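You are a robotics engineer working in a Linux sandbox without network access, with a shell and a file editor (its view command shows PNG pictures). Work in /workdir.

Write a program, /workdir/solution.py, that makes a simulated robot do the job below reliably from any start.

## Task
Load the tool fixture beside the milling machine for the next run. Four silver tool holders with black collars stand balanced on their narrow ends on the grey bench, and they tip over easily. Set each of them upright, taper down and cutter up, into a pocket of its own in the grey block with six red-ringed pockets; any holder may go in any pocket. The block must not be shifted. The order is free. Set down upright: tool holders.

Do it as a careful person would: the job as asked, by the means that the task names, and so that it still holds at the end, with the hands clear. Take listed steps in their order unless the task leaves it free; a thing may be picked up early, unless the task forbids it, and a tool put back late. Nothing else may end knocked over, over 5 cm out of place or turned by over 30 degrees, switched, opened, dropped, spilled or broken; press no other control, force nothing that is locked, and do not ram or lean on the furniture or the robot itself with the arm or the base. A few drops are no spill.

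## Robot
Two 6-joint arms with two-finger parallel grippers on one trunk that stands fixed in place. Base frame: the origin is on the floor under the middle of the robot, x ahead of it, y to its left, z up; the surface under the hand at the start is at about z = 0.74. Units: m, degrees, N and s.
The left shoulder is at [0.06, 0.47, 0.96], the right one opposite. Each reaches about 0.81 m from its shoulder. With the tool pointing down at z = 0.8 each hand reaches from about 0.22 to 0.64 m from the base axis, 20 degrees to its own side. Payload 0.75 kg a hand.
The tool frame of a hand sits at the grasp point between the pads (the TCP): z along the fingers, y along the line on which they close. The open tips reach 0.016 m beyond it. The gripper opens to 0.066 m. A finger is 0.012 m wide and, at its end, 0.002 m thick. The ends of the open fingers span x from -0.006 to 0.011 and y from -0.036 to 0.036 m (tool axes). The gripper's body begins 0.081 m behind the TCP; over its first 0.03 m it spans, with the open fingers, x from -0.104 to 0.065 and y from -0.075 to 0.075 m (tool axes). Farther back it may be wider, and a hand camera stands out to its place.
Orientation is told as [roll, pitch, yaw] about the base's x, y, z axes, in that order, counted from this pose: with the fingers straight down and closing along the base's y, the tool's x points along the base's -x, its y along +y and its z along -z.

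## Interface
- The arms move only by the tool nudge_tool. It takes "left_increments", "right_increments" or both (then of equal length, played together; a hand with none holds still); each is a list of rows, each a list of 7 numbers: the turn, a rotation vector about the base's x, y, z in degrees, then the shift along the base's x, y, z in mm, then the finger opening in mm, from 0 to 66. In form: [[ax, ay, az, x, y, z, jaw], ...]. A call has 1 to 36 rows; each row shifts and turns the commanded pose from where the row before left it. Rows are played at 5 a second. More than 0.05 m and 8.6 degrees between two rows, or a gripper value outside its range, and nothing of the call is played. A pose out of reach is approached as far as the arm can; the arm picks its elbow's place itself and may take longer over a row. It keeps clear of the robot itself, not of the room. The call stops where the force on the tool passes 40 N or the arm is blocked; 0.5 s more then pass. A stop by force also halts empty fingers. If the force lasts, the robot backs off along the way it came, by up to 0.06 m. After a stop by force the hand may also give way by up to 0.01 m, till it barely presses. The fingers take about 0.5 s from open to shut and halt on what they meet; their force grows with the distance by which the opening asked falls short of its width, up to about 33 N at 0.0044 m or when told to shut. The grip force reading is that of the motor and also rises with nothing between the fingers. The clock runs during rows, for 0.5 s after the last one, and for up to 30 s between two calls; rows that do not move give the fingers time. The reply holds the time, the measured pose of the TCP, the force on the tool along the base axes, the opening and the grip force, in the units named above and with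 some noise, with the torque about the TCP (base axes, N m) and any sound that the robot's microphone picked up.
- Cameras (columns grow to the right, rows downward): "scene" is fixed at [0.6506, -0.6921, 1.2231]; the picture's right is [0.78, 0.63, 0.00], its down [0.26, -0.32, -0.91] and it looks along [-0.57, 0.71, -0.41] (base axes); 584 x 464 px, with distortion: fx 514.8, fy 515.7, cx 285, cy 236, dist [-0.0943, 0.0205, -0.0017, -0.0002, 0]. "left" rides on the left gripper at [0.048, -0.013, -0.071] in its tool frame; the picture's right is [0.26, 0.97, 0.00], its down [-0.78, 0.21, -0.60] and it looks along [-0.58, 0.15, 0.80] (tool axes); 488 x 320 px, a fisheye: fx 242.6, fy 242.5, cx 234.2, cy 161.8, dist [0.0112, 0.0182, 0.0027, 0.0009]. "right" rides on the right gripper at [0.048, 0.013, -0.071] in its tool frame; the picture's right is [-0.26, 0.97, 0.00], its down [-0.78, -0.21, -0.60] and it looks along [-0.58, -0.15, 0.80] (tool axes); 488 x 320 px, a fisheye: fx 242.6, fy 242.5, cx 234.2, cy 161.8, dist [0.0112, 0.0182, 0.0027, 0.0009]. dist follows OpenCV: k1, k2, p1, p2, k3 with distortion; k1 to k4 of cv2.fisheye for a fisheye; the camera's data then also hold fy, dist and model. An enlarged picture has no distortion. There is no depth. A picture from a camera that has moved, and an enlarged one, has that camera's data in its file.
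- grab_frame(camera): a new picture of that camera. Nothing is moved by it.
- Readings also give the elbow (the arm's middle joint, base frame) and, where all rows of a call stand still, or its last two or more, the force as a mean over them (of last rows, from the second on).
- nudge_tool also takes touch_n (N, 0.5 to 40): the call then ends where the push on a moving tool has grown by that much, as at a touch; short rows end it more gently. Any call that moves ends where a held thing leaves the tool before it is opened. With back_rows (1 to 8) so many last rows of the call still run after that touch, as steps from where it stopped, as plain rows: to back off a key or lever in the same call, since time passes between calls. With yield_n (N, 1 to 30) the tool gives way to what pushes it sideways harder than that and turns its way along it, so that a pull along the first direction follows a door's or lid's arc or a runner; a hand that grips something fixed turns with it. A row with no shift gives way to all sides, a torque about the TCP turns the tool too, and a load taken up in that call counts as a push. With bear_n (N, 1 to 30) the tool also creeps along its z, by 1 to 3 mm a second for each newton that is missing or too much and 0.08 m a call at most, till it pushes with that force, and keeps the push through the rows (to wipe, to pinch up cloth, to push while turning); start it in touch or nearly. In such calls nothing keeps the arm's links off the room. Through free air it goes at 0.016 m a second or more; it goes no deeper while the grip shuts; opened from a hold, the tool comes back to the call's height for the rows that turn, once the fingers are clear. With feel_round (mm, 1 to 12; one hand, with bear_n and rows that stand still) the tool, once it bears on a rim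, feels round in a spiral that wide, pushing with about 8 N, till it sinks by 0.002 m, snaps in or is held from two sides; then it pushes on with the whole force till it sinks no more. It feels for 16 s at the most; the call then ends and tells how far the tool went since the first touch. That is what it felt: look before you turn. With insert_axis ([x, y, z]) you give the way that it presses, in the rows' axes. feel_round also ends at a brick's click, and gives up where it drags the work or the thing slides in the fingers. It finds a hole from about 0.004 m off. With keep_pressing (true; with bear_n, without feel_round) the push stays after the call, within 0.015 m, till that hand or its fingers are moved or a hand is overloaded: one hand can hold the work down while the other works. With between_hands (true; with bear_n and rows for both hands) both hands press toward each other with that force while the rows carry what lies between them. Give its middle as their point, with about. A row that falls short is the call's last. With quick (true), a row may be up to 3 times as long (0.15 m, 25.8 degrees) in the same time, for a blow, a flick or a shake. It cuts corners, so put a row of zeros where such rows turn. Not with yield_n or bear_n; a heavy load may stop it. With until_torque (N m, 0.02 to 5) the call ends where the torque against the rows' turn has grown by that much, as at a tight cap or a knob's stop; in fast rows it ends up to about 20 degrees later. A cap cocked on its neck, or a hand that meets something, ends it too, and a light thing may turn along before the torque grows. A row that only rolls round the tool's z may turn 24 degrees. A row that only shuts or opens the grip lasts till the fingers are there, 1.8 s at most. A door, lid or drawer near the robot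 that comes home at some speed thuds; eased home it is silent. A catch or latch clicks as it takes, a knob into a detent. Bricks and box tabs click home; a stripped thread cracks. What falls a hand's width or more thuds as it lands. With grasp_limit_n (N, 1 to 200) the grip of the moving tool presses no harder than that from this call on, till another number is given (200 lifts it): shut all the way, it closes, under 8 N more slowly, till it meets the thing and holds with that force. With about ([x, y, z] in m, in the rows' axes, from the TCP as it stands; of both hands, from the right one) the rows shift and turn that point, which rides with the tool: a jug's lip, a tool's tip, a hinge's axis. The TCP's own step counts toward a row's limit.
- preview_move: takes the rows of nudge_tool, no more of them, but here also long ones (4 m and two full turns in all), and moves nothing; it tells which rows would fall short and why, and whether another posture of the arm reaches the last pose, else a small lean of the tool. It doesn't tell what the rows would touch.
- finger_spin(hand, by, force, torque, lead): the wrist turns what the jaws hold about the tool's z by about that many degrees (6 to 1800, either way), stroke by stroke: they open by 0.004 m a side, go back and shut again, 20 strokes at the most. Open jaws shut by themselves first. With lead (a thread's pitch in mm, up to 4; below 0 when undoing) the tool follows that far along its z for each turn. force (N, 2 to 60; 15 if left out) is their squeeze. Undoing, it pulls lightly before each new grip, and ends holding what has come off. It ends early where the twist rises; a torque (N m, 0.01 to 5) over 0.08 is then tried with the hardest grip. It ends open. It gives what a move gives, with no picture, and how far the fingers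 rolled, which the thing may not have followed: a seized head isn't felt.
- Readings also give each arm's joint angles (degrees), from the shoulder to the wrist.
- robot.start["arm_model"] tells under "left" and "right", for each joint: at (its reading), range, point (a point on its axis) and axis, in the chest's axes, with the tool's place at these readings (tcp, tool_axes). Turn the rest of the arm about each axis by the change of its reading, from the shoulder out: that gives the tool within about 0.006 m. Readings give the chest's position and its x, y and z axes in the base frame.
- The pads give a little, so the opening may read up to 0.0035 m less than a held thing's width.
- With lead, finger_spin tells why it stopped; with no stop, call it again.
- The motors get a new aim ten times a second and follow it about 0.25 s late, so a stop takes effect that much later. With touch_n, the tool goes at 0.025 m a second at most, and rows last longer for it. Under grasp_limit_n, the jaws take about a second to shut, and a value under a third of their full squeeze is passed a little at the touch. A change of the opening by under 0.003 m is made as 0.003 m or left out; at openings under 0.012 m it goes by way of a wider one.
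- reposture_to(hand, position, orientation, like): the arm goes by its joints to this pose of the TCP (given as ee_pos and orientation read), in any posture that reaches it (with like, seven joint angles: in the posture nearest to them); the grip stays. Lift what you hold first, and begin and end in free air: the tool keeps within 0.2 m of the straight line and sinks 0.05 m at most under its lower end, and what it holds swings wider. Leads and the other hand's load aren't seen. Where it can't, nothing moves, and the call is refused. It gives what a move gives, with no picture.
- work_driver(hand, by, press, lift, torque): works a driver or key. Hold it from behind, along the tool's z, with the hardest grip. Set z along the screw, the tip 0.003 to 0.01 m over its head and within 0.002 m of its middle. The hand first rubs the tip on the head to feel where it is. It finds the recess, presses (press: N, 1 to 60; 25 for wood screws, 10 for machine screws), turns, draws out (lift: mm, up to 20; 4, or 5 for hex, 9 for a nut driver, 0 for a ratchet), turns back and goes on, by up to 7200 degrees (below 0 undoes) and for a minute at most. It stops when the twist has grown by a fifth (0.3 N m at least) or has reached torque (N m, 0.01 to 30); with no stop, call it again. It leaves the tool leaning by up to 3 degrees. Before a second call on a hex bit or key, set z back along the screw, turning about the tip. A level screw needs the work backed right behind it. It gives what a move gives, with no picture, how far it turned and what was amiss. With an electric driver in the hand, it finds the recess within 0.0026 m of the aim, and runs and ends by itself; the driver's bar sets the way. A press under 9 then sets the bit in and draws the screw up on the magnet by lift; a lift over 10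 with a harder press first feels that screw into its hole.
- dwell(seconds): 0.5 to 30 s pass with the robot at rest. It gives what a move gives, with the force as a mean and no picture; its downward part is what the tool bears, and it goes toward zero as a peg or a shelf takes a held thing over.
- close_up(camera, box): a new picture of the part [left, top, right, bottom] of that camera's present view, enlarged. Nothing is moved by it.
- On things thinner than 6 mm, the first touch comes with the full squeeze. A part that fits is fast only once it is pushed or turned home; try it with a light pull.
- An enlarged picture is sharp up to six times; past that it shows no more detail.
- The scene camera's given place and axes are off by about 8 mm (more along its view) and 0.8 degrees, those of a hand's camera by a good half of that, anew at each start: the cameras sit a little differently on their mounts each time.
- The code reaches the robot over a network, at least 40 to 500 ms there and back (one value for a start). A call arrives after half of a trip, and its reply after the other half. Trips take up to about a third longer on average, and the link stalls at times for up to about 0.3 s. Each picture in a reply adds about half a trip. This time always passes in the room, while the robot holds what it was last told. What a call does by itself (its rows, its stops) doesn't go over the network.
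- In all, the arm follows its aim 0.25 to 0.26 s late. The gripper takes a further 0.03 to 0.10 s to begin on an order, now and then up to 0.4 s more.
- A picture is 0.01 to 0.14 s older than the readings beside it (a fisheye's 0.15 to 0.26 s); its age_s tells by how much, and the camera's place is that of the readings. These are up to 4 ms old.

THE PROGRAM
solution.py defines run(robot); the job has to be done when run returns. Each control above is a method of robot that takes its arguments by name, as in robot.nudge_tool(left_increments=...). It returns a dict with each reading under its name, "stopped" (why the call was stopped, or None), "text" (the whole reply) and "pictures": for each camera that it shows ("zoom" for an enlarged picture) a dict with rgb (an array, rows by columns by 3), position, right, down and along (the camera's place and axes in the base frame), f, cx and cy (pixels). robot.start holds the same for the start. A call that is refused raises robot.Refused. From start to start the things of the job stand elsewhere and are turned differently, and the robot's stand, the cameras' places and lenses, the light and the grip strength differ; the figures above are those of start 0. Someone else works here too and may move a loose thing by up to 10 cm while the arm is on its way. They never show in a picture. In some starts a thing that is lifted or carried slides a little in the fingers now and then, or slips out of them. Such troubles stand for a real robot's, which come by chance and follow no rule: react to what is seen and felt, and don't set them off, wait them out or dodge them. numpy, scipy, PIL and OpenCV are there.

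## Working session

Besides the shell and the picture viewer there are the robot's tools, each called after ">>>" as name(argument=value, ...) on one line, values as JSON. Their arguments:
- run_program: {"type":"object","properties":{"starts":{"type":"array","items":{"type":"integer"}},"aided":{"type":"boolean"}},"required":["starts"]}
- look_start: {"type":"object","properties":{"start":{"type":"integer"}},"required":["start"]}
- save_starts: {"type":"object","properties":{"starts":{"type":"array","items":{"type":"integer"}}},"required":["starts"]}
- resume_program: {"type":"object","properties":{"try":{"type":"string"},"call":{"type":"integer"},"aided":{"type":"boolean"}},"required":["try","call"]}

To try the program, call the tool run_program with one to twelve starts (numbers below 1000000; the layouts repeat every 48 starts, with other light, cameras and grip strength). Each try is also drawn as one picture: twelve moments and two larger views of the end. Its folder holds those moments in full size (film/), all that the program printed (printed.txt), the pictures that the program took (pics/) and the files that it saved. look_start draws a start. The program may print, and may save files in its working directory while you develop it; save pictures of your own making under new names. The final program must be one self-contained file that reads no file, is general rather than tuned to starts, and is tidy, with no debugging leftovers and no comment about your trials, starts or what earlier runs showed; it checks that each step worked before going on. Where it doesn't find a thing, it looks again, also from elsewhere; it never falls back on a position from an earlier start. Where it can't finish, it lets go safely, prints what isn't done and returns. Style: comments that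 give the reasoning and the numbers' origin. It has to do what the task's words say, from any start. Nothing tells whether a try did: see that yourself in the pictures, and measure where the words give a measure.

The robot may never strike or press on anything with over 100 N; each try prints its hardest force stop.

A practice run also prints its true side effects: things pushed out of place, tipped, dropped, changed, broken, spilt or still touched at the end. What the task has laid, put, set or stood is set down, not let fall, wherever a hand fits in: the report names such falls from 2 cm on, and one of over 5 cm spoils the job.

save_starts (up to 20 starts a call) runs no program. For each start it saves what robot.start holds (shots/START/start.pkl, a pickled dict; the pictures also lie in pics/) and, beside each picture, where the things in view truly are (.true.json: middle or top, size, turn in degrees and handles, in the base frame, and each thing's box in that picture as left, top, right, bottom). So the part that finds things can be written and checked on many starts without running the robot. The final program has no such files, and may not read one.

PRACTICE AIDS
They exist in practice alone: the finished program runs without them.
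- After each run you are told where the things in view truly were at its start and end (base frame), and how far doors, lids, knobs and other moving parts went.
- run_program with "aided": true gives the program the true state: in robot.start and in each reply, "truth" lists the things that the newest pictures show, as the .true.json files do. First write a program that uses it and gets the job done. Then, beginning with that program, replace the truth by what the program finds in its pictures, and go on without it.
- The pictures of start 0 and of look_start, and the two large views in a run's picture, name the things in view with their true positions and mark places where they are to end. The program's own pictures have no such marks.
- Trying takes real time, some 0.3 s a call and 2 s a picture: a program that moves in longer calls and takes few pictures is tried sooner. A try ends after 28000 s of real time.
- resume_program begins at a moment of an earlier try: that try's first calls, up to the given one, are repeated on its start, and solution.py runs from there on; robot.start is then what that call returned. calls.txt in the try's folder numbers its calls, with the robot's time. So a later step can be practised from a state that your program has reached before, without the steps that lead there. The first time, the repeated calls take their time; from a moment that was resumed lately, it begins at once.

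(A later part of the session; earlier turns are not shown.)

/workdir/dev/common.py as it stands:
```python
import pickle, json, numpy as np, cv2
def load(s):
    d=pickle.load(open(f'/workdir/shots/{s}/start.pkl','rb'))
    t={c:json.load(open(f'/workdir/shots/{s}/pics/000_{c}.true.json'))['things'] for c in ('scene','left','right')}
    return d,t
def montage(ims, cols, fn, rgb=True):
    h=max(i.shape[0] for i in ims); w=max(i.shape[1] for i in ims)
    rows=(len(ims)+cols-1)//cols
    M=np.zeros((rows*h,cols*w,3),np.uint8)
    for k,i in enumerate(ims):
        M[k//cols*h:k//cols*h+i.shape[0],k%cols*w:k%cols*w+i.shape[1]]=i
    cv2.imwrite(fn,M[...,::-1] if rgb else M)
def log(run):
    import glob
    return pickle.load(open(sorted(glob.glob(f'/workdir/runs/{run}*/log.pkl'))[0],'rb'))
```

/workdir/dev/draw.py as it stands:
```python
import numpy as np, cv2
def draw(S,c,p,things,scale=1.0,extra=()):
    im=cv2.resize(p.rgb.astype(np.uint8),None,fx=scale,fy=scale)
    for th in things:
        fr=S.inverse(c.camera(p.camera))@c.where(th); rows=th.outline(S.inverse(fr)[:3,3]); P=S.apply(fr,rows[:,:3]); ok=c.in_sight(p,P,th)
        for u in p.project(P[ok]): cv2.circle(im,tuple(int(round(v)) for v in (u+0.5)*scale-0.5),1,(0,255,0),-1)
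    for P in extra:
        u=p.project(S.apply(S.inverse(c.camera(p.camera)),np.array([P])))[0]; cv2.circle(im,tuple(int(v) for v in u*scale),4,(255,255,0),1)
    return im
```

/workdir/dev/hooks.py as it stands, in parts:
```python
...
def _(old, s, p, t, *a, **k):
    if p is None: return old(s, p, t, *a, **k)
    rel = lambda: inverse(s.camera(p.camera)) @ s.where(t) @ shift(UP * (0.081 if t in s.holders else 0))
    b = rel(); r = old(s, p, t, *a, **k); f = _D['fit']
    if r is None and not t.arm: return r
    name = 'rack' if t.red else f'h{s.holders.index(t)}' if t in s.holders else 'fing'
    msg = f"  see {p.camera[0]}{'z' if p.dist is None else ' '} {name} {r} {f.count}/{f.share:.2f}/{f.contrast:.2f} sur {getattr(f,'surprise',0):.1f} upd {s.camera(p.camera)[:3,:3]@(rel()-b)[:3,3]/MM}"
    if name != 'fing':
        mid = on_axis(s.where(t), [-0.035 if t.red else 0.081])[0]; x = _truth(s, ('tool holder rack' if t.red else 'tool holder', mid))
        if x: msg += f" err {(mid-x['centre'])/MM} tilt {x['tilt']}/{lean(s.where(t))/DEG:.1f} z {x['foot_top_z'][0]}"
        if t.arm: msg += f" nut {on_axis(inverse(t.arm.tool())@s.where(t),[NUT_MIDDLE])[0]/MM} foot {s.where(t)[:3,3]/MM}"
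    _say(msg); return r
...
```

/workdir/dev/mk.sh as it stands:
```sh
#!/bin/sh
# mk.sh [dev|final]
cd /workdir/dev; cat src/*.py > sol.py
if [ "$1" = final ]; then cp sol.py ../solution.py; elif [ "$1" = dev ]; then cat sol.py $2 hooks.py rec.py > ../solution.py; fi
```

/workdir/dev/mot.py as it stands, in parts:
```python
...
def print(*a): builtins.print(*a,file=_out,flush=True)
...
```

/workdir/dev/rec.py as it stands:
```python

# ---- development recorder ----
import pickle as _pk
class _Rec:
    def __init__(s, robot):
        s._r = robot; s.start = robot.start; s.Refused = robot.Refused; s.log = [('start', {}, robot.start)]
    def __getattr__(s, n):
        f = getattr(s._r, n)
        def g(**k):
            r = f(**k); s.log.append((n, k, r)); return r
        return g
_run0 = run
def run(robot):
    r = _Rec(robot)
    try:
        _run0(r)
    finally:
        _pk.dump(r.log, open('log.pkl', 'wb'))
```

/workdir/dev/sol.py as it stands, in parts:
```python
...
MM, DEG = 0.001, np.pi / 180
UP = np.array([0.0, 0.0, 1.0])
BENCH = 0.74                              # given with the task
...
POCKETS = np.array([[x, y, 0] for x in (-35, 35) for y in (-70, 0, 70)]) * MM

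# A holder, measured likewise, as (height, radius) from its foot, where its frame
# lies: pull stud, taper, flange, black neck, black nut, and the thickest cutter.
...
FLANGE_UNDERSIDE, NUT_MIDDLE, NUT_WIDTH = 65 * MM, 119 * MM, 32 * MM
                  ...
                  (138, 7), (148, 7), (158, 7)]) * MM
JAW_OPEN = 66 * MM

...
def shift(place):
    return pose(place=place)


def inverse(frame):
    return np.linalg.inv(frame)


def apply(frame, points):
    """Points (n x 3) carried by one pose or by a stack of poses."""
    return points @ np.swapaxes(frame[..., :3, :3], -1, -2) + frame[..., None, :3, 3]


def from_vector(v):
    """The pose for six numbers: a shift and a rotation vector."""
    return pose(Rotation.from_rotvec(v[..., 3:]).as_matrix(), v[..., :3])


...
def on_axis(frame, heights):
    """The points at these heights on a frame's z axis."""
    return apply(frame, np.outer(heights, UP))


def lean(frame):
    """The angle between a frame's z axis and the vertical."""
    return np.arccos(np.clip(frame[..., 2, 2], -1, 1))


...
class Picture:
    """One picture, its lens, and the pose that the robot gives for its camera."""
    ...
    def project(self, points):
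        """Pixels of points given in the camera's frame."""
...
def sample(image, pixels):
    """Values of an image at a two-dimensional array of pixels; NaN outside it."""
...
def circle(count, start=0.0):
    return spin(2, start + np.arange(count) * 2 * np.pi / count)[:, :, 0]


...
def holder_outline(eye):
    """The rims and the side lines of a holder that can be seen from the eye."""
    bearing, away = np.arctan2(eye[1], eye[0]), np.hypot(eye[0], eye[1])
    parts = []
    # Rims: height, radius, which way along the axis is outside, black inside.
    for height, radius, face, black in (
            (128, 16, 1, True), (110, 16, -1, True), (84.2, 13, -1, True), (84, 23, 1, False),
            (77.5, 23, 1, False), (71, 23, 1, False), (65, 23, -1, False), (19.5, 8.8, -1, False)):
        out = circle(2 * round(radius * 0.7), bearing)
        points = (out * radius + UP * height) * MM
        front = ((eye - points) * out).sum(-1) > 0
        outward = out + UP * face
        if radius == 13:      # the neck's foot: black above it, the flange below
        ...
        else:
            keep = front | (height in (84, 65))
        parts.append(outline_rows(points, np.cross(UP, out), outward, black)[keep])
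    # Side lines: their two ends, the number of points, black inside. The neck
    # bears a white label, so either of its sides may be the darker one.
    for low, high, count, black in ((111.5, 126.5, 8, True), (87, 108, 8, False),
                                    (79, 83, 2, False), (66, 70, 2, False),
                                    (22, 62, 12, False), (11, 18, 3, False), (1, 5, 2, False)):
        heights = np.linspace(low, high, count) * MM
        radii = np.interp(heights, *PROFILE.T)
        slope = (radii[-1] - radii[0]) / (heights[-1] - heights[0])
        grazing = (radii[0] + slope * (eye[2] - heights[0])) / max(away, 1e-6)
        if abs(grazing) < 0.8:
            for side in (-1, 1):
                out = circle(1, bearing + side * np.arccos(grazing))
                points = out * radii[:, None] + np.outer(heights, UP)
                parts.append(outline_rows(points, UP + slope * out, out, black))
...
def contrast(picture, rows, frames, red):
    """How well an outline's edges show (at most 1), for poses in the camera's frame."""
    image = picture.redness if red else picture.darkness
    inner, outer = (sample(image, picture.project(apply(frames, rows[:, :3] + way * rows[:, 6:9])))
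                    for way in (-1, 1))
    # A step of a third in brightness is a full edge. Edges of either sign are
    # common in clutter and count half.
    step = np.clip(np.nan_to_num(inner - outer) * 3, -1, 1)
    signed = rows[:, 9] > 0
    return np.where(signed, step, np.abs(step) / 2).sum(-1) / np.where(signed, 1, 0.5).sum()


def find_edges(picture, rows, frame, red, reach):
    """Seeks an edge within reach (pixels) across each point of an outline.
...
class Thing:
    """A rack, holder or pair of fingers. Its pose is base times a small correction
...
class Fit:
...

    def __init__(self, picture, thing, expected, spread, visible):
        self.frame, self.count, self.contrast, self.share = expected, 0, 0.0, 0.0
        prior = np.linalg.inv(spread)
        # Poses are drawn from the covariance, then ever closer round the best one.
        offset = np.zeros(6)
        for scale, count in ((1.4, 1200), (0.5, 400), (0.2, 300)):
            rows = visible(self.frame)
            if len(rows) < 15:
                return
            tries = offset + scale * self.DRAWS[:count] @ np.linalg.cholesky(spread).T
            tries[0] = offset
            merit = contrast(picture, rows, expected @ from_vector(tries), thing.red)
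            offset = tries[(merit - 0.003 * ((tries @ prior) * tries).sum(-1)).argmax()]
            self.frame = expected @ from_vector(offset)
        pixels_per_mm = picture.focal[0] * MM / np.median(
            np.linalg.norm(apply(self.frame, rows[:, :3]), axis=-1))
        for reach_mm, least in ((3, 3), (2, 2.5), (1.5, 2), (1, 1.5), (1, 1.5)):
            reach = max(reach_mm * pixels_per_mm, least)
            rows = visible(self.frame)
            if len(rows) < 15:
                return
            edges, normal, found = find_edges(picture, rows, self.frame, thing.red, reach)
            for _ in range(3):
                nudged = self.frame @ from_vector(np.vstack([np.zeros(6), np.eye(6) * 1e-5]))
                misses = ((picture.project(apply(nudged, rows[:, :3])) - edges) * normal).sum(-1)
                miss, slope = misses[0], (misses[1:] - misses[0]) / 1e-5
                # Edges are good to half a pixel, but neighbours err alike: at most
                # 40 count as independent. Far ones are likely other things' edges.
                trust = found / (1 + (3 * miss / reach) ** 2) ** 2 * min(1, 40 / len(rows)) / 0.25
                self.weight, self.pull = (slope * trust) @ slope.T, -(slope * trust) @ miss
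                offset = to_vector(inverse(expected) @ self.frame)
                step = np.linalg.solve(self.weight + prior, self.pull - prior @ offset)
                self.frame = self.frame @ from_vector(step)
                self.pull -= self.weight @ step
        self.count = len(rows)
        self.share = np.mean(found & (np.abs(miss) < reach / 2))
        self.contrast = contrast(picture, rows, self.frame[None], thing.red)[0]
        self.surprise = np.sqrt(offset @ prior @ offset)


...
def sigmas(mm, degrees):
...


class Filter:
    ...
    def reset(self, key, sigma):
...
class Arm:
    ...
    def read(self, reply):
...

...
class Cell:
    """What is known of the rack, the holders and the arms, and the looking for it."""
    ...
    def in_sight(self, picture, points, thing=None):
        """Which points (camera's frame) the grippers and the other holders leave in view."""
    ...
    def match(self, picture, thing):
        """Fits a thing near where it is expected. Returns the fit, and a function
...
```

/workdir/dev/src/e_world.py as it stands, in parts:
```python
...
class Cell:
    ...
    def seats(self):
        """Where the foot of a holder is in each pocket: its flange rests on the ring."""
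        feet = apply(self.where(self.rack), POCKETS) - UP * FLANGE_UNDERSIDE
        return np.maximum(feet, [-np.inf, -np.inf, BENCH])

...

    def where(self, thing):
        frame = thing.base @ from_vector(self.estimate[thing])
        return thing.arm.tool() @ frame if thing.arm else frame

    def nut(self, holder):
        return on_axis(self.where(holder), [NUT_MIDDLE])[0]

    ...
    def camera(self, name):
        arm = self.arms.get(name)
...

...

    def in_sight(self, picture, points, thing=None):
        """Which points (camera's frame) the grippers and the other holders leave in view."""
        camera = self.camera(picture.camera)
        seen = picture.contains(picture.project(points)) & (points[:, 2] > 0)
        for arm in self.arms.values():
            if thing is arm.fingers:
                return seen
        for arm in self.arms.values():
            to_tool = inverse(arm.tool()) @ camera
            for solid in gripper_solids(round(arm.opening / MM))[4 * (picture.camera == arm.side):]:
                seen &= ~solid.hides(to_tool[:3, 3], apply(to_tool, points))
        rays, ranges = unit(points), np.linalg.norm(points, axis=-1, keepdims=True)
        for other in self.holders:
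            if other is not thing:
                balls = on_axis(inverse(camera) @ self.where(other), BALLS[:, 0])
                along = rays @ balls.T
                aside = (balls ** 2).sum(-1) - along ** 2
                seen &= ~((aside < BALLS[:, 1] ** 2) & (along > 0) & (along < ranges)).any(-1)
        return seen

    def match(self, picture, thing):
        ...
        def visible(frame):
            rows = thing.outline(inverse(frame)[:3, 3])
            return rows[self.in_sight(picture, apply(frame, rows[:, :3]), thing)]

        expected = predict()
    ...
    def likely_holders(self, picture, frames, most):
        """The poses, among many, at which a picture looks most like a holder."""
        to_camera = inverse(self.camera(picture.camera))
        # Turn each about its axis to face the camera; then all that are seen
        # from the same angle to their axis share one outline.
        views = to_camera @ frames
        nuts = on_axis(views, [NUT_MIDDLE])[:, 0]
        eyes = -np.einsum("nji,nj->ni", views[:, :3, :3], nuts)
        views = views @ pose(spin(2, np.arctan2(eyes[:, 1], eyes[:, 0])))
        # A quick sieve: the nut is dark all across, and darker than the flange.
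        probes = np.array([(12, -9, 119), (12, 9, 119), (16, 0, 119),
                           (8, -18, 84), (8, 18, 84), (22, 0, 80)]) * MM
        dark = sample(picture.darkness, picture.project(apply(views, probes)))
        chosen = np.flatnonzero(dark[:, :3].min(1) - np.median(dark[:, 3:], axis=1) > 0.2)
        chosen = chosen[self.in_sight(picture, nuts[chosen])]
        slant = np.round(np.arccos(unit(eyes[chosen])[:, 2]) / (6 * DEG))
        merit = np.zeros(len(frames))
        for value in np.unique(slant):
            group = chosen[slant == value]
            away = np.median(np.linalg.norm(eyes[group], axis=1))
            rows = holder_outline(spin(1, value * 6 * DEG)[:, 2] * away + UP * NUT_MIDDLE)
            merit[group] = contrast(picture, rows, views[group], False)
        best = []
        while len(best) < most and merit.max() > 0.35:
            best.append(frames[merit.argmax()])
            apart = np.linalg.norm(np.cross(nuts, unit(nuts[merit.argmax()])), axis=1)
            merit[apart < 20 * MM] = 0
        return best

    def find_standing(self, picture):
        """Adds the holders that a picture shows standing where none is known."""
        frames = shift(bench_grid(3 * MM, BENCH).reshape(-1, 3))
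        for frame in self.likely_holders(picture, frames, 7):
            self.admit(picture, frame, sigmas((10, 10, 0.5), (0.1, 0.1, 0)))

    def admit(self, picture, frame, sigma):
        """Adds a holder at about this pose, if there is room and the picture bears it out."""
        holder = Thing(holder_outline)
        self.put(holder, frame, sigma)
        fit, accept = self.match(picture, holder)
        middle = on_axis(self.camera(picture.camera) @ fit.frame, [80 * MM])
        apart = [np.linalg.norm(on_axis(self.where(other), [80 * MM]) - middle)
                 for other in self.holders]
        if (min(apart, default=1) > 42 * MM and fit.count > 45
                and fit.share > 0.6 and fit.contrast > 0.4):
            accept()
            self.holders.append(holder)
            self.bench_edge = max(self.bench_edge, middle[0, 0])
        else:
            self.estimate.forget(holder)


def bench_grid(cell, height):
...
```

```bash
cd /workdir/runs; for s in 1 2 3 4 5 6 7 8; do echo == $s; grep PICK 008_start$s/dbg.txt | tail -1; grep -m1 -B4 TROUBLE 008_start$s/dbg.txt | cut -c1-190; done; grep -h cpu 008*/dbg.txt
```

```text
== 1
[48] PICK h2 right tilt 12 swing -40 at [246.8  55.6 859. ]
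[64] PLACE swing 30 at [ 381.5 -212.6  745.2]
[65]  move r to [ 381.8 -210.2  945.3] miss [1.4 0.8 6.4] 1.0deg F [-5.2 -1.5 -0.6] w 31.7 lag [0.54, 0.99, 0.58, -1.4, -0.85, 0.99] t 106.4
[66]   see r  h2 False 111/0.41/0.65 sur 2.2 upd [0. 0. 0.] err [-7.3 -0.4  1.6] tilt 1/1.0 z 0.831 nut [ 2.4 -0.6 -0.2] foot [ 380.5 -210.7  832.6]
[66]   see r  h2 False 110/0.52/0.70 sur 1.2 upd [0. 0. 0.] err [-7.3 -0.4  1.6] tilt 1/1.0 z 0.831 nut [ 2.4 -0.6 -0.2] foot [ 380.5 -210.7  832.6]
[66] TROUBLE the holder can't be seen in the fingers
== 2
[99] PICK h3 right tilt 12 swing 0 at [ 370.1 -668.5  859. ]
[52]  move r to [ 341.6 -665.3  945.1] miss [-2.  -0.7  4.5] 0.6deg F [-7.4  6.8  0.7] w 66.0 lag [0.8, -0.2, 0.03, -1.69, -0.73, 1.78] t 99.8
[53]   see r  h0 False 121/0.11/0.20 sur 1.3 upd [0. 0. 0.] err [ -44.9 -538.1   -4. ] tilt 0/0.0 z 0.744
[54]  move r to [ 361.7 -662.7  920.3] miss [-0.5  0.6 -2. ] 0.3deg F [-12.    6.3  -0.8] w 66.0 lag [0.71, -0.07, -0.12, -1.54, -0.62, 1.76] t 102.0
[55]   see r  h3 False 119/0.24/0.27 sur 1.6 upd [0. 0. 0.] err [ -44.9 -538.1   -4. ] tilt 0/0.0 z 0.744
[55] TROUBLE a holder isn't where it was
== 3
[51] PICK h3 left tilt 24 swing -40 at [343.  299.2 859. ]
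[67] PLACE swing 0 at [322.3 -74.3 745.2]
[68]  move l to [324.4 -79.9 946.9] miss [-8.  -6.1 -1.1] 1.7deg F [-12.4  30.6 -10.5] w 31.5 lag [-0.29, -0.31, -1.52, 1.05, 1.11, -0.72] t 109.0
[69]   see l  h3 False 121/0.54/0.79 sur 2.0 upd [0. 0. 0.] err [4.  0.6 0.2] tilt 5/1.6 z 0.822 nut [ 6.3  0.5 -0.1] foot [314.7 -84.6 825.2]
[69]   see l  h3 False 147/0.52/0.80 sur 2.2 upd [0. 0. 0.] err [4.  0.6 0.2] tilt 5/1.6 z 0.822 nut [ 6.3  0.5 -0.1] foot [314.7 -84.6 825.2]
[69] TROUBLE the holder can't be seen in the fingers
== 4
[73] PICK h3 right tilt 12 swing -20 at [ 514.  -270.8  859. ]
[16]  move r to [ 491.4 -285.8  944.9] miss [-1.2  4.2  0.1] 2.6deg F [-13.8  -7.1  -1.6] w 66.0 lag [0.45, -0.26, -0.48, -1.08, 0.08, 1.18] t 44.8
[17]   see r  h1 True 129/0.83/0.68 sur 1.3 upd [-0.8 -0.7 -0. ] err [2.7 2.5 0. ] tilt 0/0.0 z 0.74
[18]  move r to [ 504.8 -272.1  920.3] miss [-0.4  0.1 -1.7] 0.4deg F [-15.5  -7.4  -2.2] w 66.0 lag [0.3, -0.18, -0.62, -0.73, 0.2, 0.93] t 46.5
[19]   see r  h1 False 125/0.52/0.81 sur 2.2 upd [0. 0. 0.] err [2.7 2.5 0. ] tilt 0/0.0 z 0.74
[19] TROUBLE a holder isn't where it was
== 5
[141] PICK h3 right tilt 12 swing 0 at [ 325.5 -322.4  859.4]
[54]  move r to [ 317.6 -327.7  920.7] miss [-0.2  0.5 -0.8] 0.4deg F [-10.4  -6.3  -0.8] w 66.0 lag [0.9, -0.84, -0.17, -1.61, -1.0, 2.01] t 99.7
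[55]   see r  h0 True 119/0.87/0.72 sur 1.3 upd [0.5 1.  0. ] err [4.9 3.  0.4] tilt 0/0.0 z 0.74
[56]  move r to [ 324.6 -323.3  886.4] miss [-1.7  0.4 -0.6] 0.3deg F [ 1.8 -0.6  7.4] w 66.0 lag [0.9, -0.89, -0.29, -1.72, -1.04, 2.11] t 101.9
[57]   see r  h0 False 117/0.53/0.79 sur 1.4 upd [0. 0. 0.] err [4.9 3.  0.4] tilt 0/0.0 z 0.74
[57] TROUBLE a holder isn't where it was
== 6
[88] PICK h0 right tilt 12 swing -10 at [ 462.4 -381.4  859.1]
[102] PLACE swing 10 at [ 286.3 -165.1  744.6]
[103]  move r to [ 291.1 -158.8  944.5] miss [ 0.8 -3.3 -1.7] 0.8deg F [1.6 0.9 2.2] w 31.2 lag [0.45, 0.3, 0.06, -0.72, -0.24, 0.48] t 162.1
[104]   see r  h0 False 101/0.54/0.62 sur 1.6 upd [0. 0. 0.] err [-1.6 -1.1  2.4] tilt 8/0.6 z 0.819 nut [ 7.7  1.4 -1.2] foot [ 287.4 -170.   824.4]
[104]   see r  h0 False 105/0.50/0.69 sur 1.6 upd [0. 0. 0.] err [-1.6 -1.1  2.4] tilt 8/0.6 z 0.819 nut [ 7.7  1.4 -1.2] foot [ 287.4 -170.   824.4]
[104] TROUBLE the holder can't be seen in the fingers
== 7
    _say(f'PICK h{s.cell.holders.index(h)} {arm.side} tilt {tilt/DEG:.0f} swing {swing/DEG:.0f} at {s.cell.nut(h)/MM}'); return old(s, h, arm, tilt, swing)
[100]   see r  h0 True 106/0.68/0.40 sur 1.9 upd [-0.3  0.3 -0.1] err [ 0.1  0.7 -0.2] tilt 0/1.1 z 0.74 nut [1.9 0.5 0.7] foot [ 424.6 -365.8  739.8]
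[101]  move r to [ 424.1 -365.1  946. ] miss [ 1.8 -0.5 -0.7] 0.2deg F [  0.9   0.4 -13.4] w 31.2 lag [0.53, -0.05, -0.16, -1.15, -0.2, 1.39] t 175.9
[102]   see r  h0 False 112/0.43/0.59 sur 1.9 upd [0. 0. 0.] err [ 1.   0.6 -0.6] tilt 1/1.2 z 0.825 nut [1.9 0.5 0.7] foot [ 426.6 -366.1  825.4]
[102]   see r  h0 False 109/0.46/0.53 sur 1.1 upd [0. 0. 0.] err [ 1.   0.6 -0.6] tilt 1/1.2 z 0.825 nut [1.9 0.5 0.7] foot [ 426.6 -366.1  825.4]
[102] TROUBLE the holder can't be seen in the fingers
== 8
    _say(f'PICK h{s.cell.holders.index(h)} {arm.side} tilt {tilt/DEG:.0f} swing {swing/DEG:.0f} at {s.cell.nut(h)/MM}'); return old(s, h, arm, tilt, swing)
[59]  move r to [444.6 107.7 862.5] miss [-0.5 -0.9 -0.5] 0.4deg F [-14.2 -22.8   1.8] w 66.0 lag [0.27, 0.77, -1.11, -0.88, 0.81, 0.72] t 105.5
[60]   see r  h1 True 95/0.94/0.84 sur 0.8 upd [-0.4 -0.4  0.2] err [-2.3  0.7  0. ] tilt 0/0.0 z 0.74
[61]  grip r 0 -> 31.3 N 33.2
[62]   see r  h1 True 96/0.93/0.64 sur 0.5 upd [ 0.3 -0.9 -0.1] err [-2.8  0.5  0.4] tilt 0/0.6 z 0.74 nut [ 2.6 -0.3  1.5] foot [443.4 106.9 740.4]
[63] TROUBLE the right arm was stopped: stopped in row 9 (right hand): the force on the tool passed its limit at 40 N (the readings are from after the stop); the commanded pose is now the me
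[72] cpu 12 clock 111.8
[107] cpu 21 clock 167.1
[75] cpu 13 clock 114.1
[85] cpu 23 clock 118.7
[149] cpu 24 clock 212.5
[110] cpu 16 clock 167.4
[108] cpu 26 clock 181.3
[69] cpu 12 clock 116.6
```

```bash
cd /workdir/dev; export OMP_NUM_THREADS=1 OPENBLAS_NUM_THREADS=1
cat > snap.py <<'E'
def _snapshot(c, p, t):
    things = [a.fingers for a in c.arms.values()] + [c.rack] + c.holders
    name = lambda k: k if isinstance(k, tuple) else (things.index(k) if k in things else ('x', id(k)))
    return dict(call=len(c.robot.log) - 1, cam=p.camera, thing=things.index(t), blocks={name(k): v for k, v in c.estimate.blocks.items()},
                state=c.estimate.state.copy(), cov=c.estimate.covariance.astype('f8'),
                arms={s: (a.angles.copy(), a.opening, a.load) for s, a in c.arms.items()},
                things=[x and (x.base.copy(), x.arm and x.arm.side) for x in things])
E
cat > replay.py <<'E'
# replays logs with the current sol.py, writing snaps.pkl
from common import *; import sol, sys; from sol import *
exec(open('snap.py').read())
class Fake:
    Refused=ValueError
    def __init__(s,L): s.L=L; s.start=L[0][2]; s.log=L[:1]
    def __getattr__(s,n):
        def f(**k):
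            e=s.L[len(s.log)]; assert e[0]==n,(e[0],n,len(s.log)); s.log.append(e); return e[2]
        return f
S=[]; see0=Cell.see
def see(c,p,t):
    if p is None: return None
    d=_snapshot(c,p,t); d['result']=see0(c,p,t); S.append(d); return d['result']
Cell.see=see
for run in sys.argv[1:]:
    S.clear()
    try: sol.run(Fake(log(run)))
    except Exception as e: print(run,repr(e))
    pickle.dump(S,open(f'/workdir/dev/snaps/{run}.pkl','wb'))
E
mkdir -p snaps; (python replay.py 008_start{1,2,3,4} > o1 & python replay.py 008_start{5,6,7,8} > o2; wait); grep 008 o1 o2
cat >> common.py <<'E'
def snaps(run):
    import os
    f=f'/workdir/dev/snaps/{run}.pkl'
    return pickle.load(open(f if os.path.exists(f) else f'/workdir/runs/{run}/snaps.pkl','rb'))
def restore(S,L,d):
    class R: pass
    r=R(); r.start=L[0][2]; c=S.Cell(r)
    things=[a.fingers for a in c.arms.values()]+[S.Thing(S.rack_outline)]+[S.Thing(S.holder_outline) for _ in d['things'][3:]]
    for t,x in zip(things,d['things']):
        if x: t.base,t.arm=x[0],c.arms.get(x[1])
    c.rack,c.holders=things[2],things[3:]
    c.estimate.blocks={(k if isinstance(k,tuple) else things[k]):v for k,v in d['blocks'].items()}; c.estimate.state=d['state'].copy(); c.estimate.covariance=d['cov'].copy()
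    for s,a in c.arms.items(): a.angles,a.opening,a.load=d['arms'][s]
    pics=L[d['call']][2]['pictures']; p=S.Picture(d['cam'],pics.get('zoom') or pics[d['cam']])
    return c,p,things[d['thing']]
E
cat >> draw.py <<'E'
def drawfit(S,c,p,th,size=520):
    f,_=c.match(p,th); fr=f.frame; rows=th.outline(S.inverse(fr)[:3,3]); rows=rows[c.in_sight(p,S.apply(fr,rows[:,:3]),th)]
    U=p.project(S.apply(fr,rows[:,:3])); ppm=p.focal[0]*1e-3/np.median(np.linalg.norm(S.apply(fr,rows[:,:3]),axis=1)); reach=max(ppm,1.5)
    e,n,ok=S.find_edges(p,rows,fr,th.red,reach); ok&=np.abs(((e-U)*n).sum(-1))<reach/2
    mid=(U.min(0)+U.max(0))/2; half=(U.max(0)-U.min(0)).max()/2*1.3+5; k=size/2/half
    im=cv2.warpAffine(p.rgb.astype(np.uint8),np.array([[k,0,-k*(mid[0]-half)],[0,k,-k*(mid[1]-half)]]),(size,size),flags=cv2.INTER_CUBIC)
    im=(255*(im/255.)**0.7).astype(np.uint8)
    for u,o in zip((U-mid+half)*k,ok): cv2.circle(im,tuple(int(round(v)) for v in u),2,(0,255,0) if o else (255,0,255),-1)
    cv2.putText(im,f'{f.count}/{f.share:.2f}/{f.contrast:.2f}',(3,15),0,0.5,(255,255,0),1)
    return im
E
cat > v5.py <<'E'
from common import *; import sol, sys; from draw import *
ims=[]
for a in sys.argv[1:]:
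    run,call,th=a.split(':'); L=log(run); d=[d for d in snaps(run) if d['call']==int(call) and d['thing']==3+int(th)][-1]
    ims.append(drawfit(sol,*restore(sol,L,d),size=480))
montage(ims,3,'a.png')
E
python v5.py 008_start1:66:2 008_start3:69:3 008_start4:19:1 008_start5:57:0 008_start6:104:0 008_start7:102:0
```

```text
o1:008_start1 RuntimeError('lost')
o1:008_start3 RuntimeError('lost')
o2:008_start6 RuntimeError('lost')
o2:008_start7 RuntimeError('lost')
o2:008_start8 RuntimeError('lost')
```

View /workdir/dev/a.png

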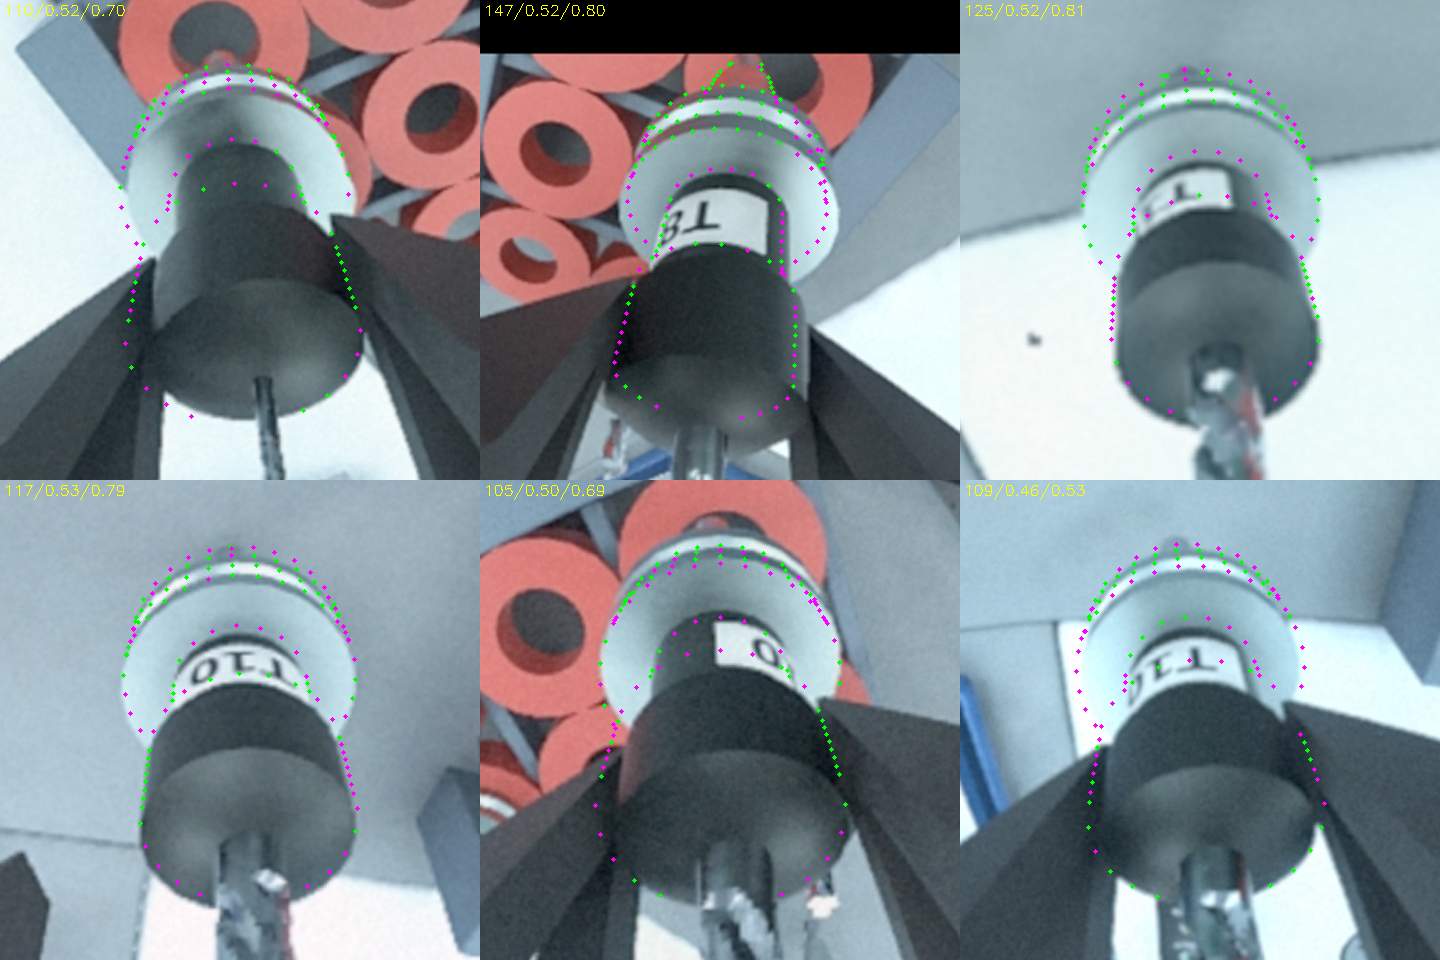

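```bash
cd /workdir/dev; export OMP_NUM_THREADS=1 OPENBLAS_NUM_THREADS=1
cat > v6.py <<'E'
from common import *; import sol, sys; from draw import *
ims=[]
for run in ('008_start1','008_start7','008_start6'):
    L=log(run); d=[d for d in snaps(run) if d['cam']=='scene' and d['thing']>2 and d['things'][d['thing']][1]][0]
    ims.append(drawfit(sol,*restore(sol,L,d),size=500))
for run,call,th in (('008_start8',60,1),('008_start8',62,1),('008_start3',65,3)):
    L=log(run); d=min([d for d in snaps(run) if d['thing']==3+th and d['cam']!='scene'],key=lambda d:abs(d['call']-call))
    ims.append(drawfit(sol,*restore(sol,L,d),size=500))
montage(ims,3,'a.png')
E
python v6.py
```

```text
(no output)
```

View /workdir/dev/a.png

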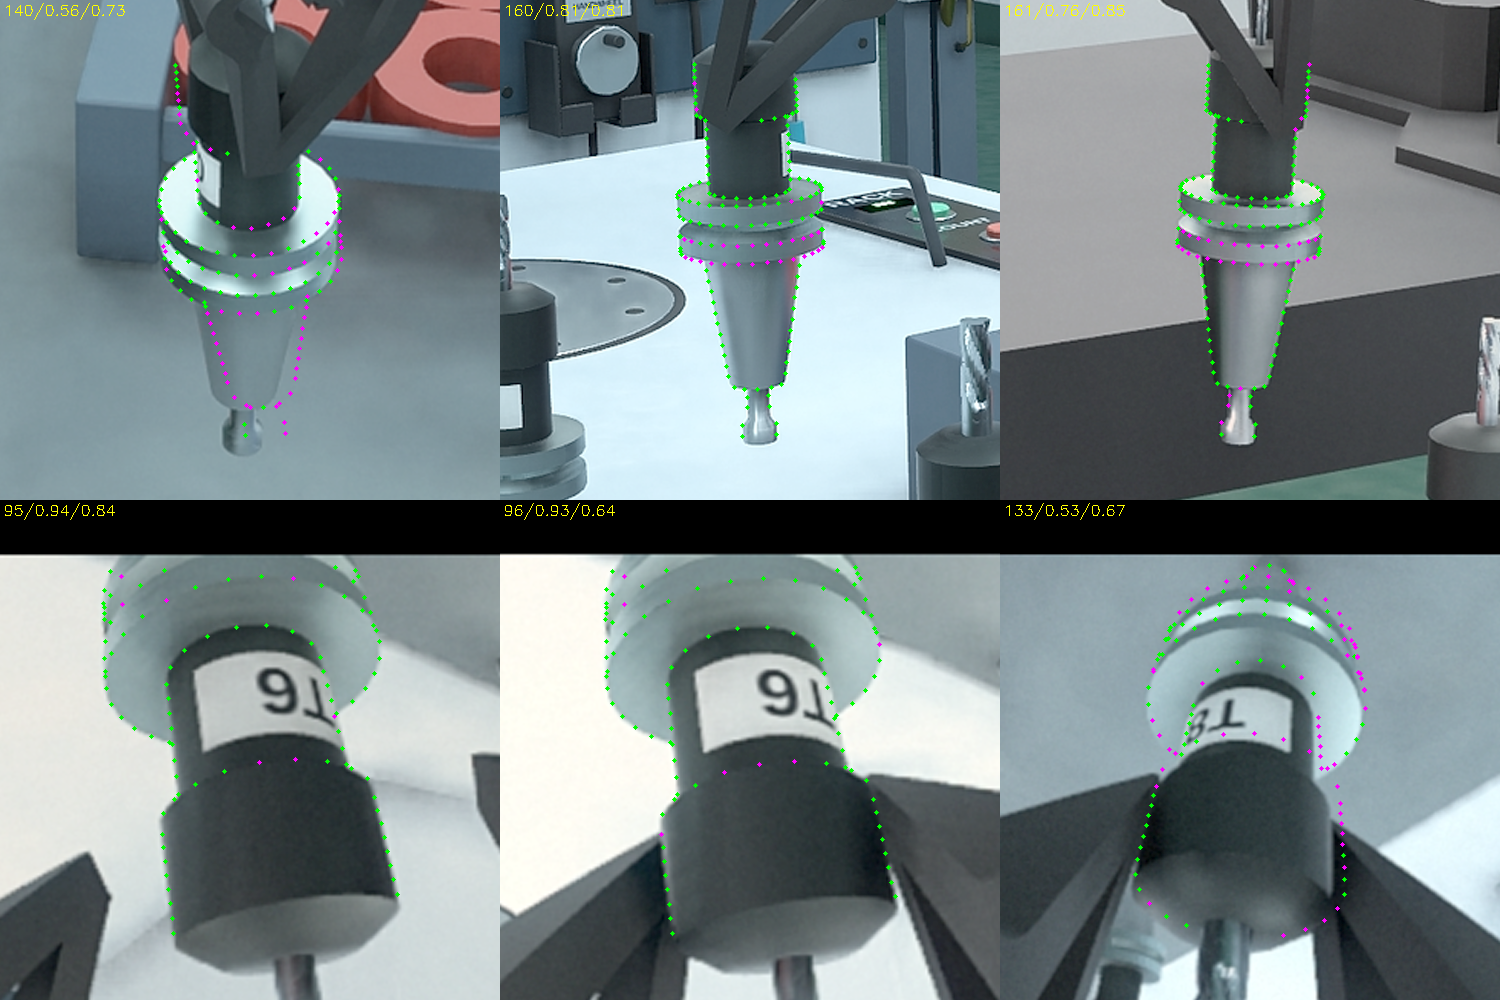

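```bash
cd /workdir/dev; export OMP_NUM_THREADS=1 OPENBLAS_NUM_THREADS=1
cat > ed.py <<'E'
class F:
    def __init__(s,n):
        import glob; s.p=glob.glob(f'/workdir/dev/src/{n}*.py')[0] if len(n)==1 else n; s.s=open(s.p).read()
    def r(s,a,b,n=1):
        assert s.s.count(a)>=1,('missing',a); assert n==0 or s.s.count(a)==n,('count',s.s.count(a),a); s.s=s.s.replace(a,b); open(s.p,'w').write(s.s); return s
    def cut(s,a,b,new):
        i=s.s.index(a); j=s.s.index(b,i) if b else len(s.s); s.s=s.s[:i]+new+s.s[j:]; open(s.p,'w').write(s.s); return s
E
python - <<'E'
from ed import F
F('a').cut("# A holder, measured likewise","JAW_OPEN",'''# A holder, measured likewise, as (height, radius): pull stud, taper, flange, black
# neck, black nut, and the thickest cutter. Its frame lies in the middle of the nut.
PROFILE = np.array([
    (-119, 5.5), (-113, 5.5), (-109, 3.5), (-99.6, 3.5), (-99.5, 8.8), (-53.1, 15.9), (-53, 23),
    (-35, 23), (-34.9, 13), (-9.1, 13), (-9, 16), (9, 16), (13, 5), (43, 5)]) * MM
FOOT, FLANGE_UNDERSIDE, MIDDLE, NUT_WIDTH = -119 * MM, -53 * MM, -38 * MM, 32 * MM
# Balls (height, radius) that cover a holder, for clearances and lines of sight.
BALLS = np.array([(-113, 7), (-97, 10), (-79, 13), (-63, 16), (-44, 24), (-21, 15), (0, 18),
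                  (19, 7), (29, 7), (39, 7)]) * MM
''')
f=F('b')
f.cut("    # Rims: height, radius","        heights = np.linspace",'''    # Rims: height, radius, and which way along the axis is outside.
    for height, radius, face in ((9, 16, 1), (-9, 16, -1), (-34.8, 13, -1), (-35, 23, 1),
                                 (-41, 23, 1), (-47, 23, 1), (-53, 23, -1), (-99.5, 8.8, -1)):
        out = circle(2 * round(radius * (1.2 if radius == 13 else 0.7)), bearing)
        points = (out * radius + UP * height) * MM
        front = ((eye - points) * out).sum(-1) > 0
        skyline = front != (face * (eye[2] - height * MM) > 0)
        rim = functools.partial(outline_rows, points, np.cross(UP, out))
        if height == 9:     # from a low angle the nut's cone rises over its far rim
            parts.append(rim(out + UP, True)[skyline & (eye[2] - height * MM > 0.4 * away)])
            parts.append(rim(UP, False)[front][::2])
        elif height == -9:  # before the black neck the black nut shows no edge
            parts.append(rim(out - UP, True)[skyline & (np.abs(out @ out[0]) < 0.7)])
        elif radius == 13:  # the neck's foot: black above it, the flange below
            parts.append(rim(-UP, True)[front])
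        else:
            parts.append(rim(out + UP * face, False)[front | (height in (-35, -53))])
    # Side lines: their two ends, the number of points, black inside. The neck
    # bears a white label, so either of its sides may be the darker one.
    for low, high, count, black in ((-7.5, 7.5, 8, True), (-32, -11, 8, False),
                                    (-40, -36, 2, False), (-52, -48, 2, False),
                                    (-97, -57, 12, False), (-108, -101, 3, False),
                                    (-118, -114, 2, False)):
''')
f.cut("    DRAWS = ","            for _ in range(3):",'''    def __init__(self, picture, thing, expected, spread, visible):
        self.frame, self.count, self.contrast, self.share = expected, 0, 0.0, 0.0
        prior = np.linalg.inv(spread)
        pixel = np.linalg.norm(expected[:3, 3]) / picture.focal[0]  # its size at the thing
        # Poses are drawn from the covariance, then from the scatter of the best ones,
        # and are judged by the contrast over ever shorter steps across the edges.
        chance, elite, scatter = np.random.default_rng(0), np.zeros((1, 6)), 2 * spread
        for count, width in ((1500, 1), (500, 1), (400, 0.6), (400, 0.4), (300, 0.25), (300, 0.2)):
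            rows = visible(self.frame)
            if len(rows) < 15:
                return
            rows[:, 6:9] *= max(width, pixel / np.linalg.norm(rows[0, 6:9]))
            draws = chance.normal(size=(count, 6)) @ np.linalg.cholesky(scatter).T
            tries = np.vstack([elite, elite[chance.integers(len(elite), size=count)] + draws])
            merit = contrast(picture, rows, expected @ from_vector(tries), thing.red)
            elite = tries[np.argsort(0.003 * ((tries @ prior) * tries).sum(-1) - merit)[:20]]
            scatter = 0.4 * np.cov(elite.T) + 0.02 * scatter
            self.frame = expected @ from_vector(elite[0])
        for reach_mm, least in ((1.5, 2.5), (1, 2), (1, 1.5), (1, 1.5)):
            reach = max(reach_mm * MM / pixel, least)
            rows = visible(self.frame)
            if len(rows) < 15:
                return
            edges, normal, found = find_edges(picture, rows, self.frame, thing.red, reach)
''')
f.r("""    # A step of a third in brightness is a full edge. Edges of either sign are
    # common in clutter and count half.
""","""    # A step of a third in brightness is a full edge. Edges of either sign are
    # common in clutter and count for half at the most.
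""").r("np.abs(step) / 2)","np.minimum(np.abs(step), 0.5))")
f=F('e')
f.cut('''        """Where the foot of a holder is''',"    def where(",'''        """Where a holder is in each pocket: its flange rests on the ring."""
        seats = apply(self.where(self.rack), POCKETS) - UP * FLANGE_UNDERSIDE
        return np.maximum(seats, [-np.inf, -np.inf, BENCH - FOOT])

    def pocket_of(self, holder):
        """The pocket in which a holder sits upright and right down, if any."""
        frame = self.where(holder)
        misses = np.linalg.norm(self.seats() + UP * FLANGE_UNDERSIDE
                                - on_axis(frame, [FLANGE_UNDERSIDE]), axis=1)
        return int(misses.argmin()) if misses.min() < 8 * MM and lean(frame) < 6 * DEG else None

''')
f.r("on_axis(self.where(holder), [NUT_MIDDLE])[0]","self.where(holder)[:3, 3]")
f.r("nuts = on_axis(views, [NUT_MIDDLE])[:, 0]","nuts = views[:, :3, 3]")
f.r("""(12, -9, 119), (12, 9, 119), (16, 0, 119),
                           (8, -18, 84), (8, 18, 84), (22, 0, 80)""","""(12, -9, 0), (12, 9, 0), (16, 0, 0),
                           (8, -18, -35), (8, 18, -35), (22, 0, -39)""")
f.r(" * away + UP * NUT_MIDDLE)"," * away)").r("bench_grid(3 * MM, BENCH)","bench_grid(3 * MM, BENCH - FOOT)").r("[80 * MM]","[MIDDLE]",2)
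f.r('''            return rows[self.in_sight(picture, apply(frame, rows[:, :3]), thing)]
''','''            seen = self.in_sight(picture, apply(frame, rows[:, :3]), thing)
            if picture.camera in self.arms and not thing.red:
                # A black edge doesn't show before a black finger either: look on past it.
                past = 3 * apply(frame, rows[:, :3] + rows[:, 6:9])
                seen &= (rows[:, 9] == 0) | self.in_sight(picture, past, thing, holders=False)
            return rows[seen]
''').r("def in_sight(self, picture, points, thing=None):","def in_sight(self, picture, points, thing=None, holders=True):").r("            if other is not thing:","            if holders and other is not thing:")
F('common.py').r("    for s,a in c.arms.items(): a.angles","""    if 'v' not in d:
        for h in c.holders:
            fr=h.base@S.from_vector(c.estimate[h])@S.shift([0,0,0.119]); h.base=fr
            if h.arm: c.estimate.reset(h,S.sigmas(3,(4,4,0)))
            else: c.estimate.reset(h,S.sigmas((3,3,1),(0.3,0.3,0)))
    for s,a in c.arms.items(): a.angles""")
E
./mk.sh; python v5.py 008_start1:66:2 008_start3:69:3 008_start4:19:1 008_start5:57:0 008_start6:104:0 008_start7:102:0
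```

```text
(no output)
```

View /workdir/dev/a.png

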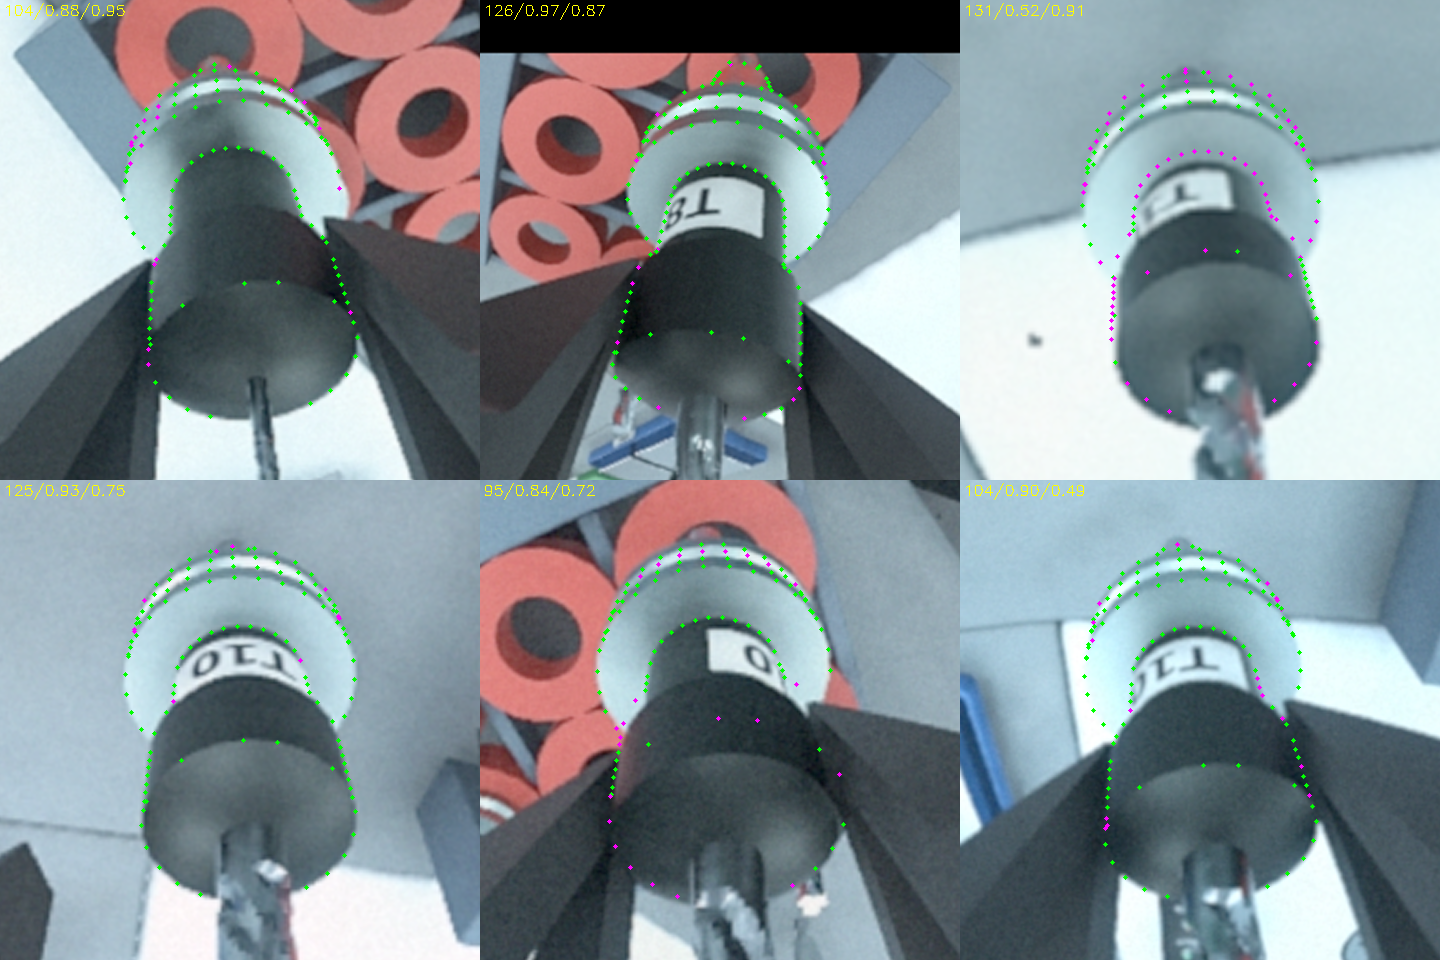

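```bash
cd /workdir/dev; export OMP_NUM_THREADS=1 OPENBLAS_NUM_THREADS=1
python - <<'E'
from ed import F
f=F('b')
f.cut("    inner, outer = (sample","    # A step of a third",'''    deep, close, outer = (
        sample(image, picture.project(apply(frames, rows[:, :3] + way * rows[:, 6:9])))
        for way in (-1, -0.35, 1))
    signed = rows[:, 9] > 0
    inner = np.where(signed, np.maximum(deep, close), close)  # a label leaves little black
''').r("    signed = rows[:, 9] > 0\n    return","    return")
f.r("rim(UP, False)[front][::2]","rim(UP, True)[front]").r("(1.2 if radius == 13 else 0.7)","(1.2 if height in (9, -34.8) else 0.7)")
f.r("        self.count = len(rows)\n","        self.count, self.rows = len(rows), rows\n")
F('draw.py').r("rows=th.outline(S.inverse(fr)[:3,3]); rows=rows[c.in_sight(p,S.apply(fr,rows[:,:3]),th)]\n    U","rows=f.rows\n    U")
E
cat > v7.py <<'E'
from common import *; import sol, sys; from draw import *; from sol import *
out=[]
for run in sys.argv[2:]:
    L=log(run); done=set()
    for d in snaps(run):
        if d['thing']<3 or d['result'] is None or (d['call'],d['thing']) in done: continue
        done.add((d['call'],d['thing']))
        c,p,t=restore(sol,L,d); rng=np.linalg.norm(c.camera(p.camera)[:3,3]-c.nut(t))
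        if rng>0.22 and not t.arm: continue
        f,_=c.match(p,t); W=c.camera(p.camera)@f.frame; mid=on_axis(W,[MIDDLE])[0]
        T=[x for x in L[d['call']][2]['truth'] if x['name']=='tool holder']
        if not T: continue
        x=min(T,key=lambda x:np.linalg.norm(mid-x['centre']))
        out.append((run,d['call'],d['thing']-3,d['cam'][0],bool(t.arm),f.count,f.share,f.contrast,np.linalg.norm(mid-x['centre'])/MM,x['tilt'],lean(W)/DEG))
pickle.dump(out,open(sys.argv[1],'wb'))
E
cat > v7.sh <<'E'
export OMP_NUM_THREADS=1 OPENBLAS_NUM_THREADS=1
./mk.sh; n=$(($#/2)); python v7.py o1 ${@:1:$n} & python v7.py o2 ${@:$n+1}; wait
python - <<'F'
import pickle,numpy as np
o=[x for x in pickle.load(open('o1','rb'))+pickle.load(open('o2','rb')) if x[8]<60]
for nm,sel in (('near',lambda x:not x[4]),('held',lambda x:x[4] and x[3]!='s'),('zoom',lambda x:x[3]=='s')):
    a=np.array([x[5:] for x in o if sel(x)]); print(nm,len(a),'share',np.percentile(a[:,1],[0,5,25,50]).round(2),'contrast',np.percentile(a[:,2],[0,5,25,50]).round(2),'err',np.percentile(a[:,3],[50,90,100]).round(1),'tilt',np.percentile(abs(a[:,4]-a[:,5]),[50,90,100]).round(1))
for x in sorted(o,key=lambda x:x[6])[:6]+sorted(o,key=lambda x:-abs(x[9]-x[10]))[:6]: print('%s:%d:%d %s %s %d/%.2f/%.2f err %.1f tilt %d/%.1f'%x)
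F
E
time bash v7.sh 008_start{1..8}
```

```text
near 94 share [0.72 0.81 0.86 0.89] contrast [0.39 0.71 0.74 0.76] err [4.2 6.4 7.9] tilt [0.2 0.3 0.5]
held 66 share [0.74 0.87 0.91 0.93] contrast [0.7  0.73 0.84 0.86] err [4.4 6.7 7.9] tilt [0.4 0.8 2.6]
zoom 48 share [0.71 0.74 0.82 0.88] contrast [0.67 0.7  0.76 0.82] err [4.1 5.9 7. ] tilt [0.3 0.6 0.8]
008_start7:66:2 s True 156/0.71/0.75 err 1.4 tilt 0/0.4
008_start5:112:3 s True 150/0.72/0.81 err 4.1 tilt 1/0.5
008_start7:92:0 r False 149/0.72/0.71 err 1.8 tilt 0/0.1
008_start5:117:3 s True 146/0.73/0.82 err 3.7 tilt 1/0.6
008_start5:28:2 l True 104/0.74/0.87 err 6.6 tilt 1/2.5
008_start7:61:2 s True 157/0.75/0.80 err 1.8 tilt 1/0.7
008_start5:105:3 l True 123/0.85/0.84 err 5.4 tilt 0/2.6
008_start5:28:2 l True 104/0.74/0.87 err 6.6 tilt 1/2.5
008_start7:51:2 r True 107/0.92/0.92 err 1.5 tilt 2/0.9
008_start7:57:2 r True 107/0.93/0.90 err 2.2 tilt 0/0.9
008_start7:60:2 r True 107/0.93/0.92 err 1.7 tilt 1/0.2
008_start7:46:2 r True 107/0.93/0.87 err 1.4 tilt 0/0.8
real	0m15.761s
user	0m27.273s
sys	0m1.059s
```

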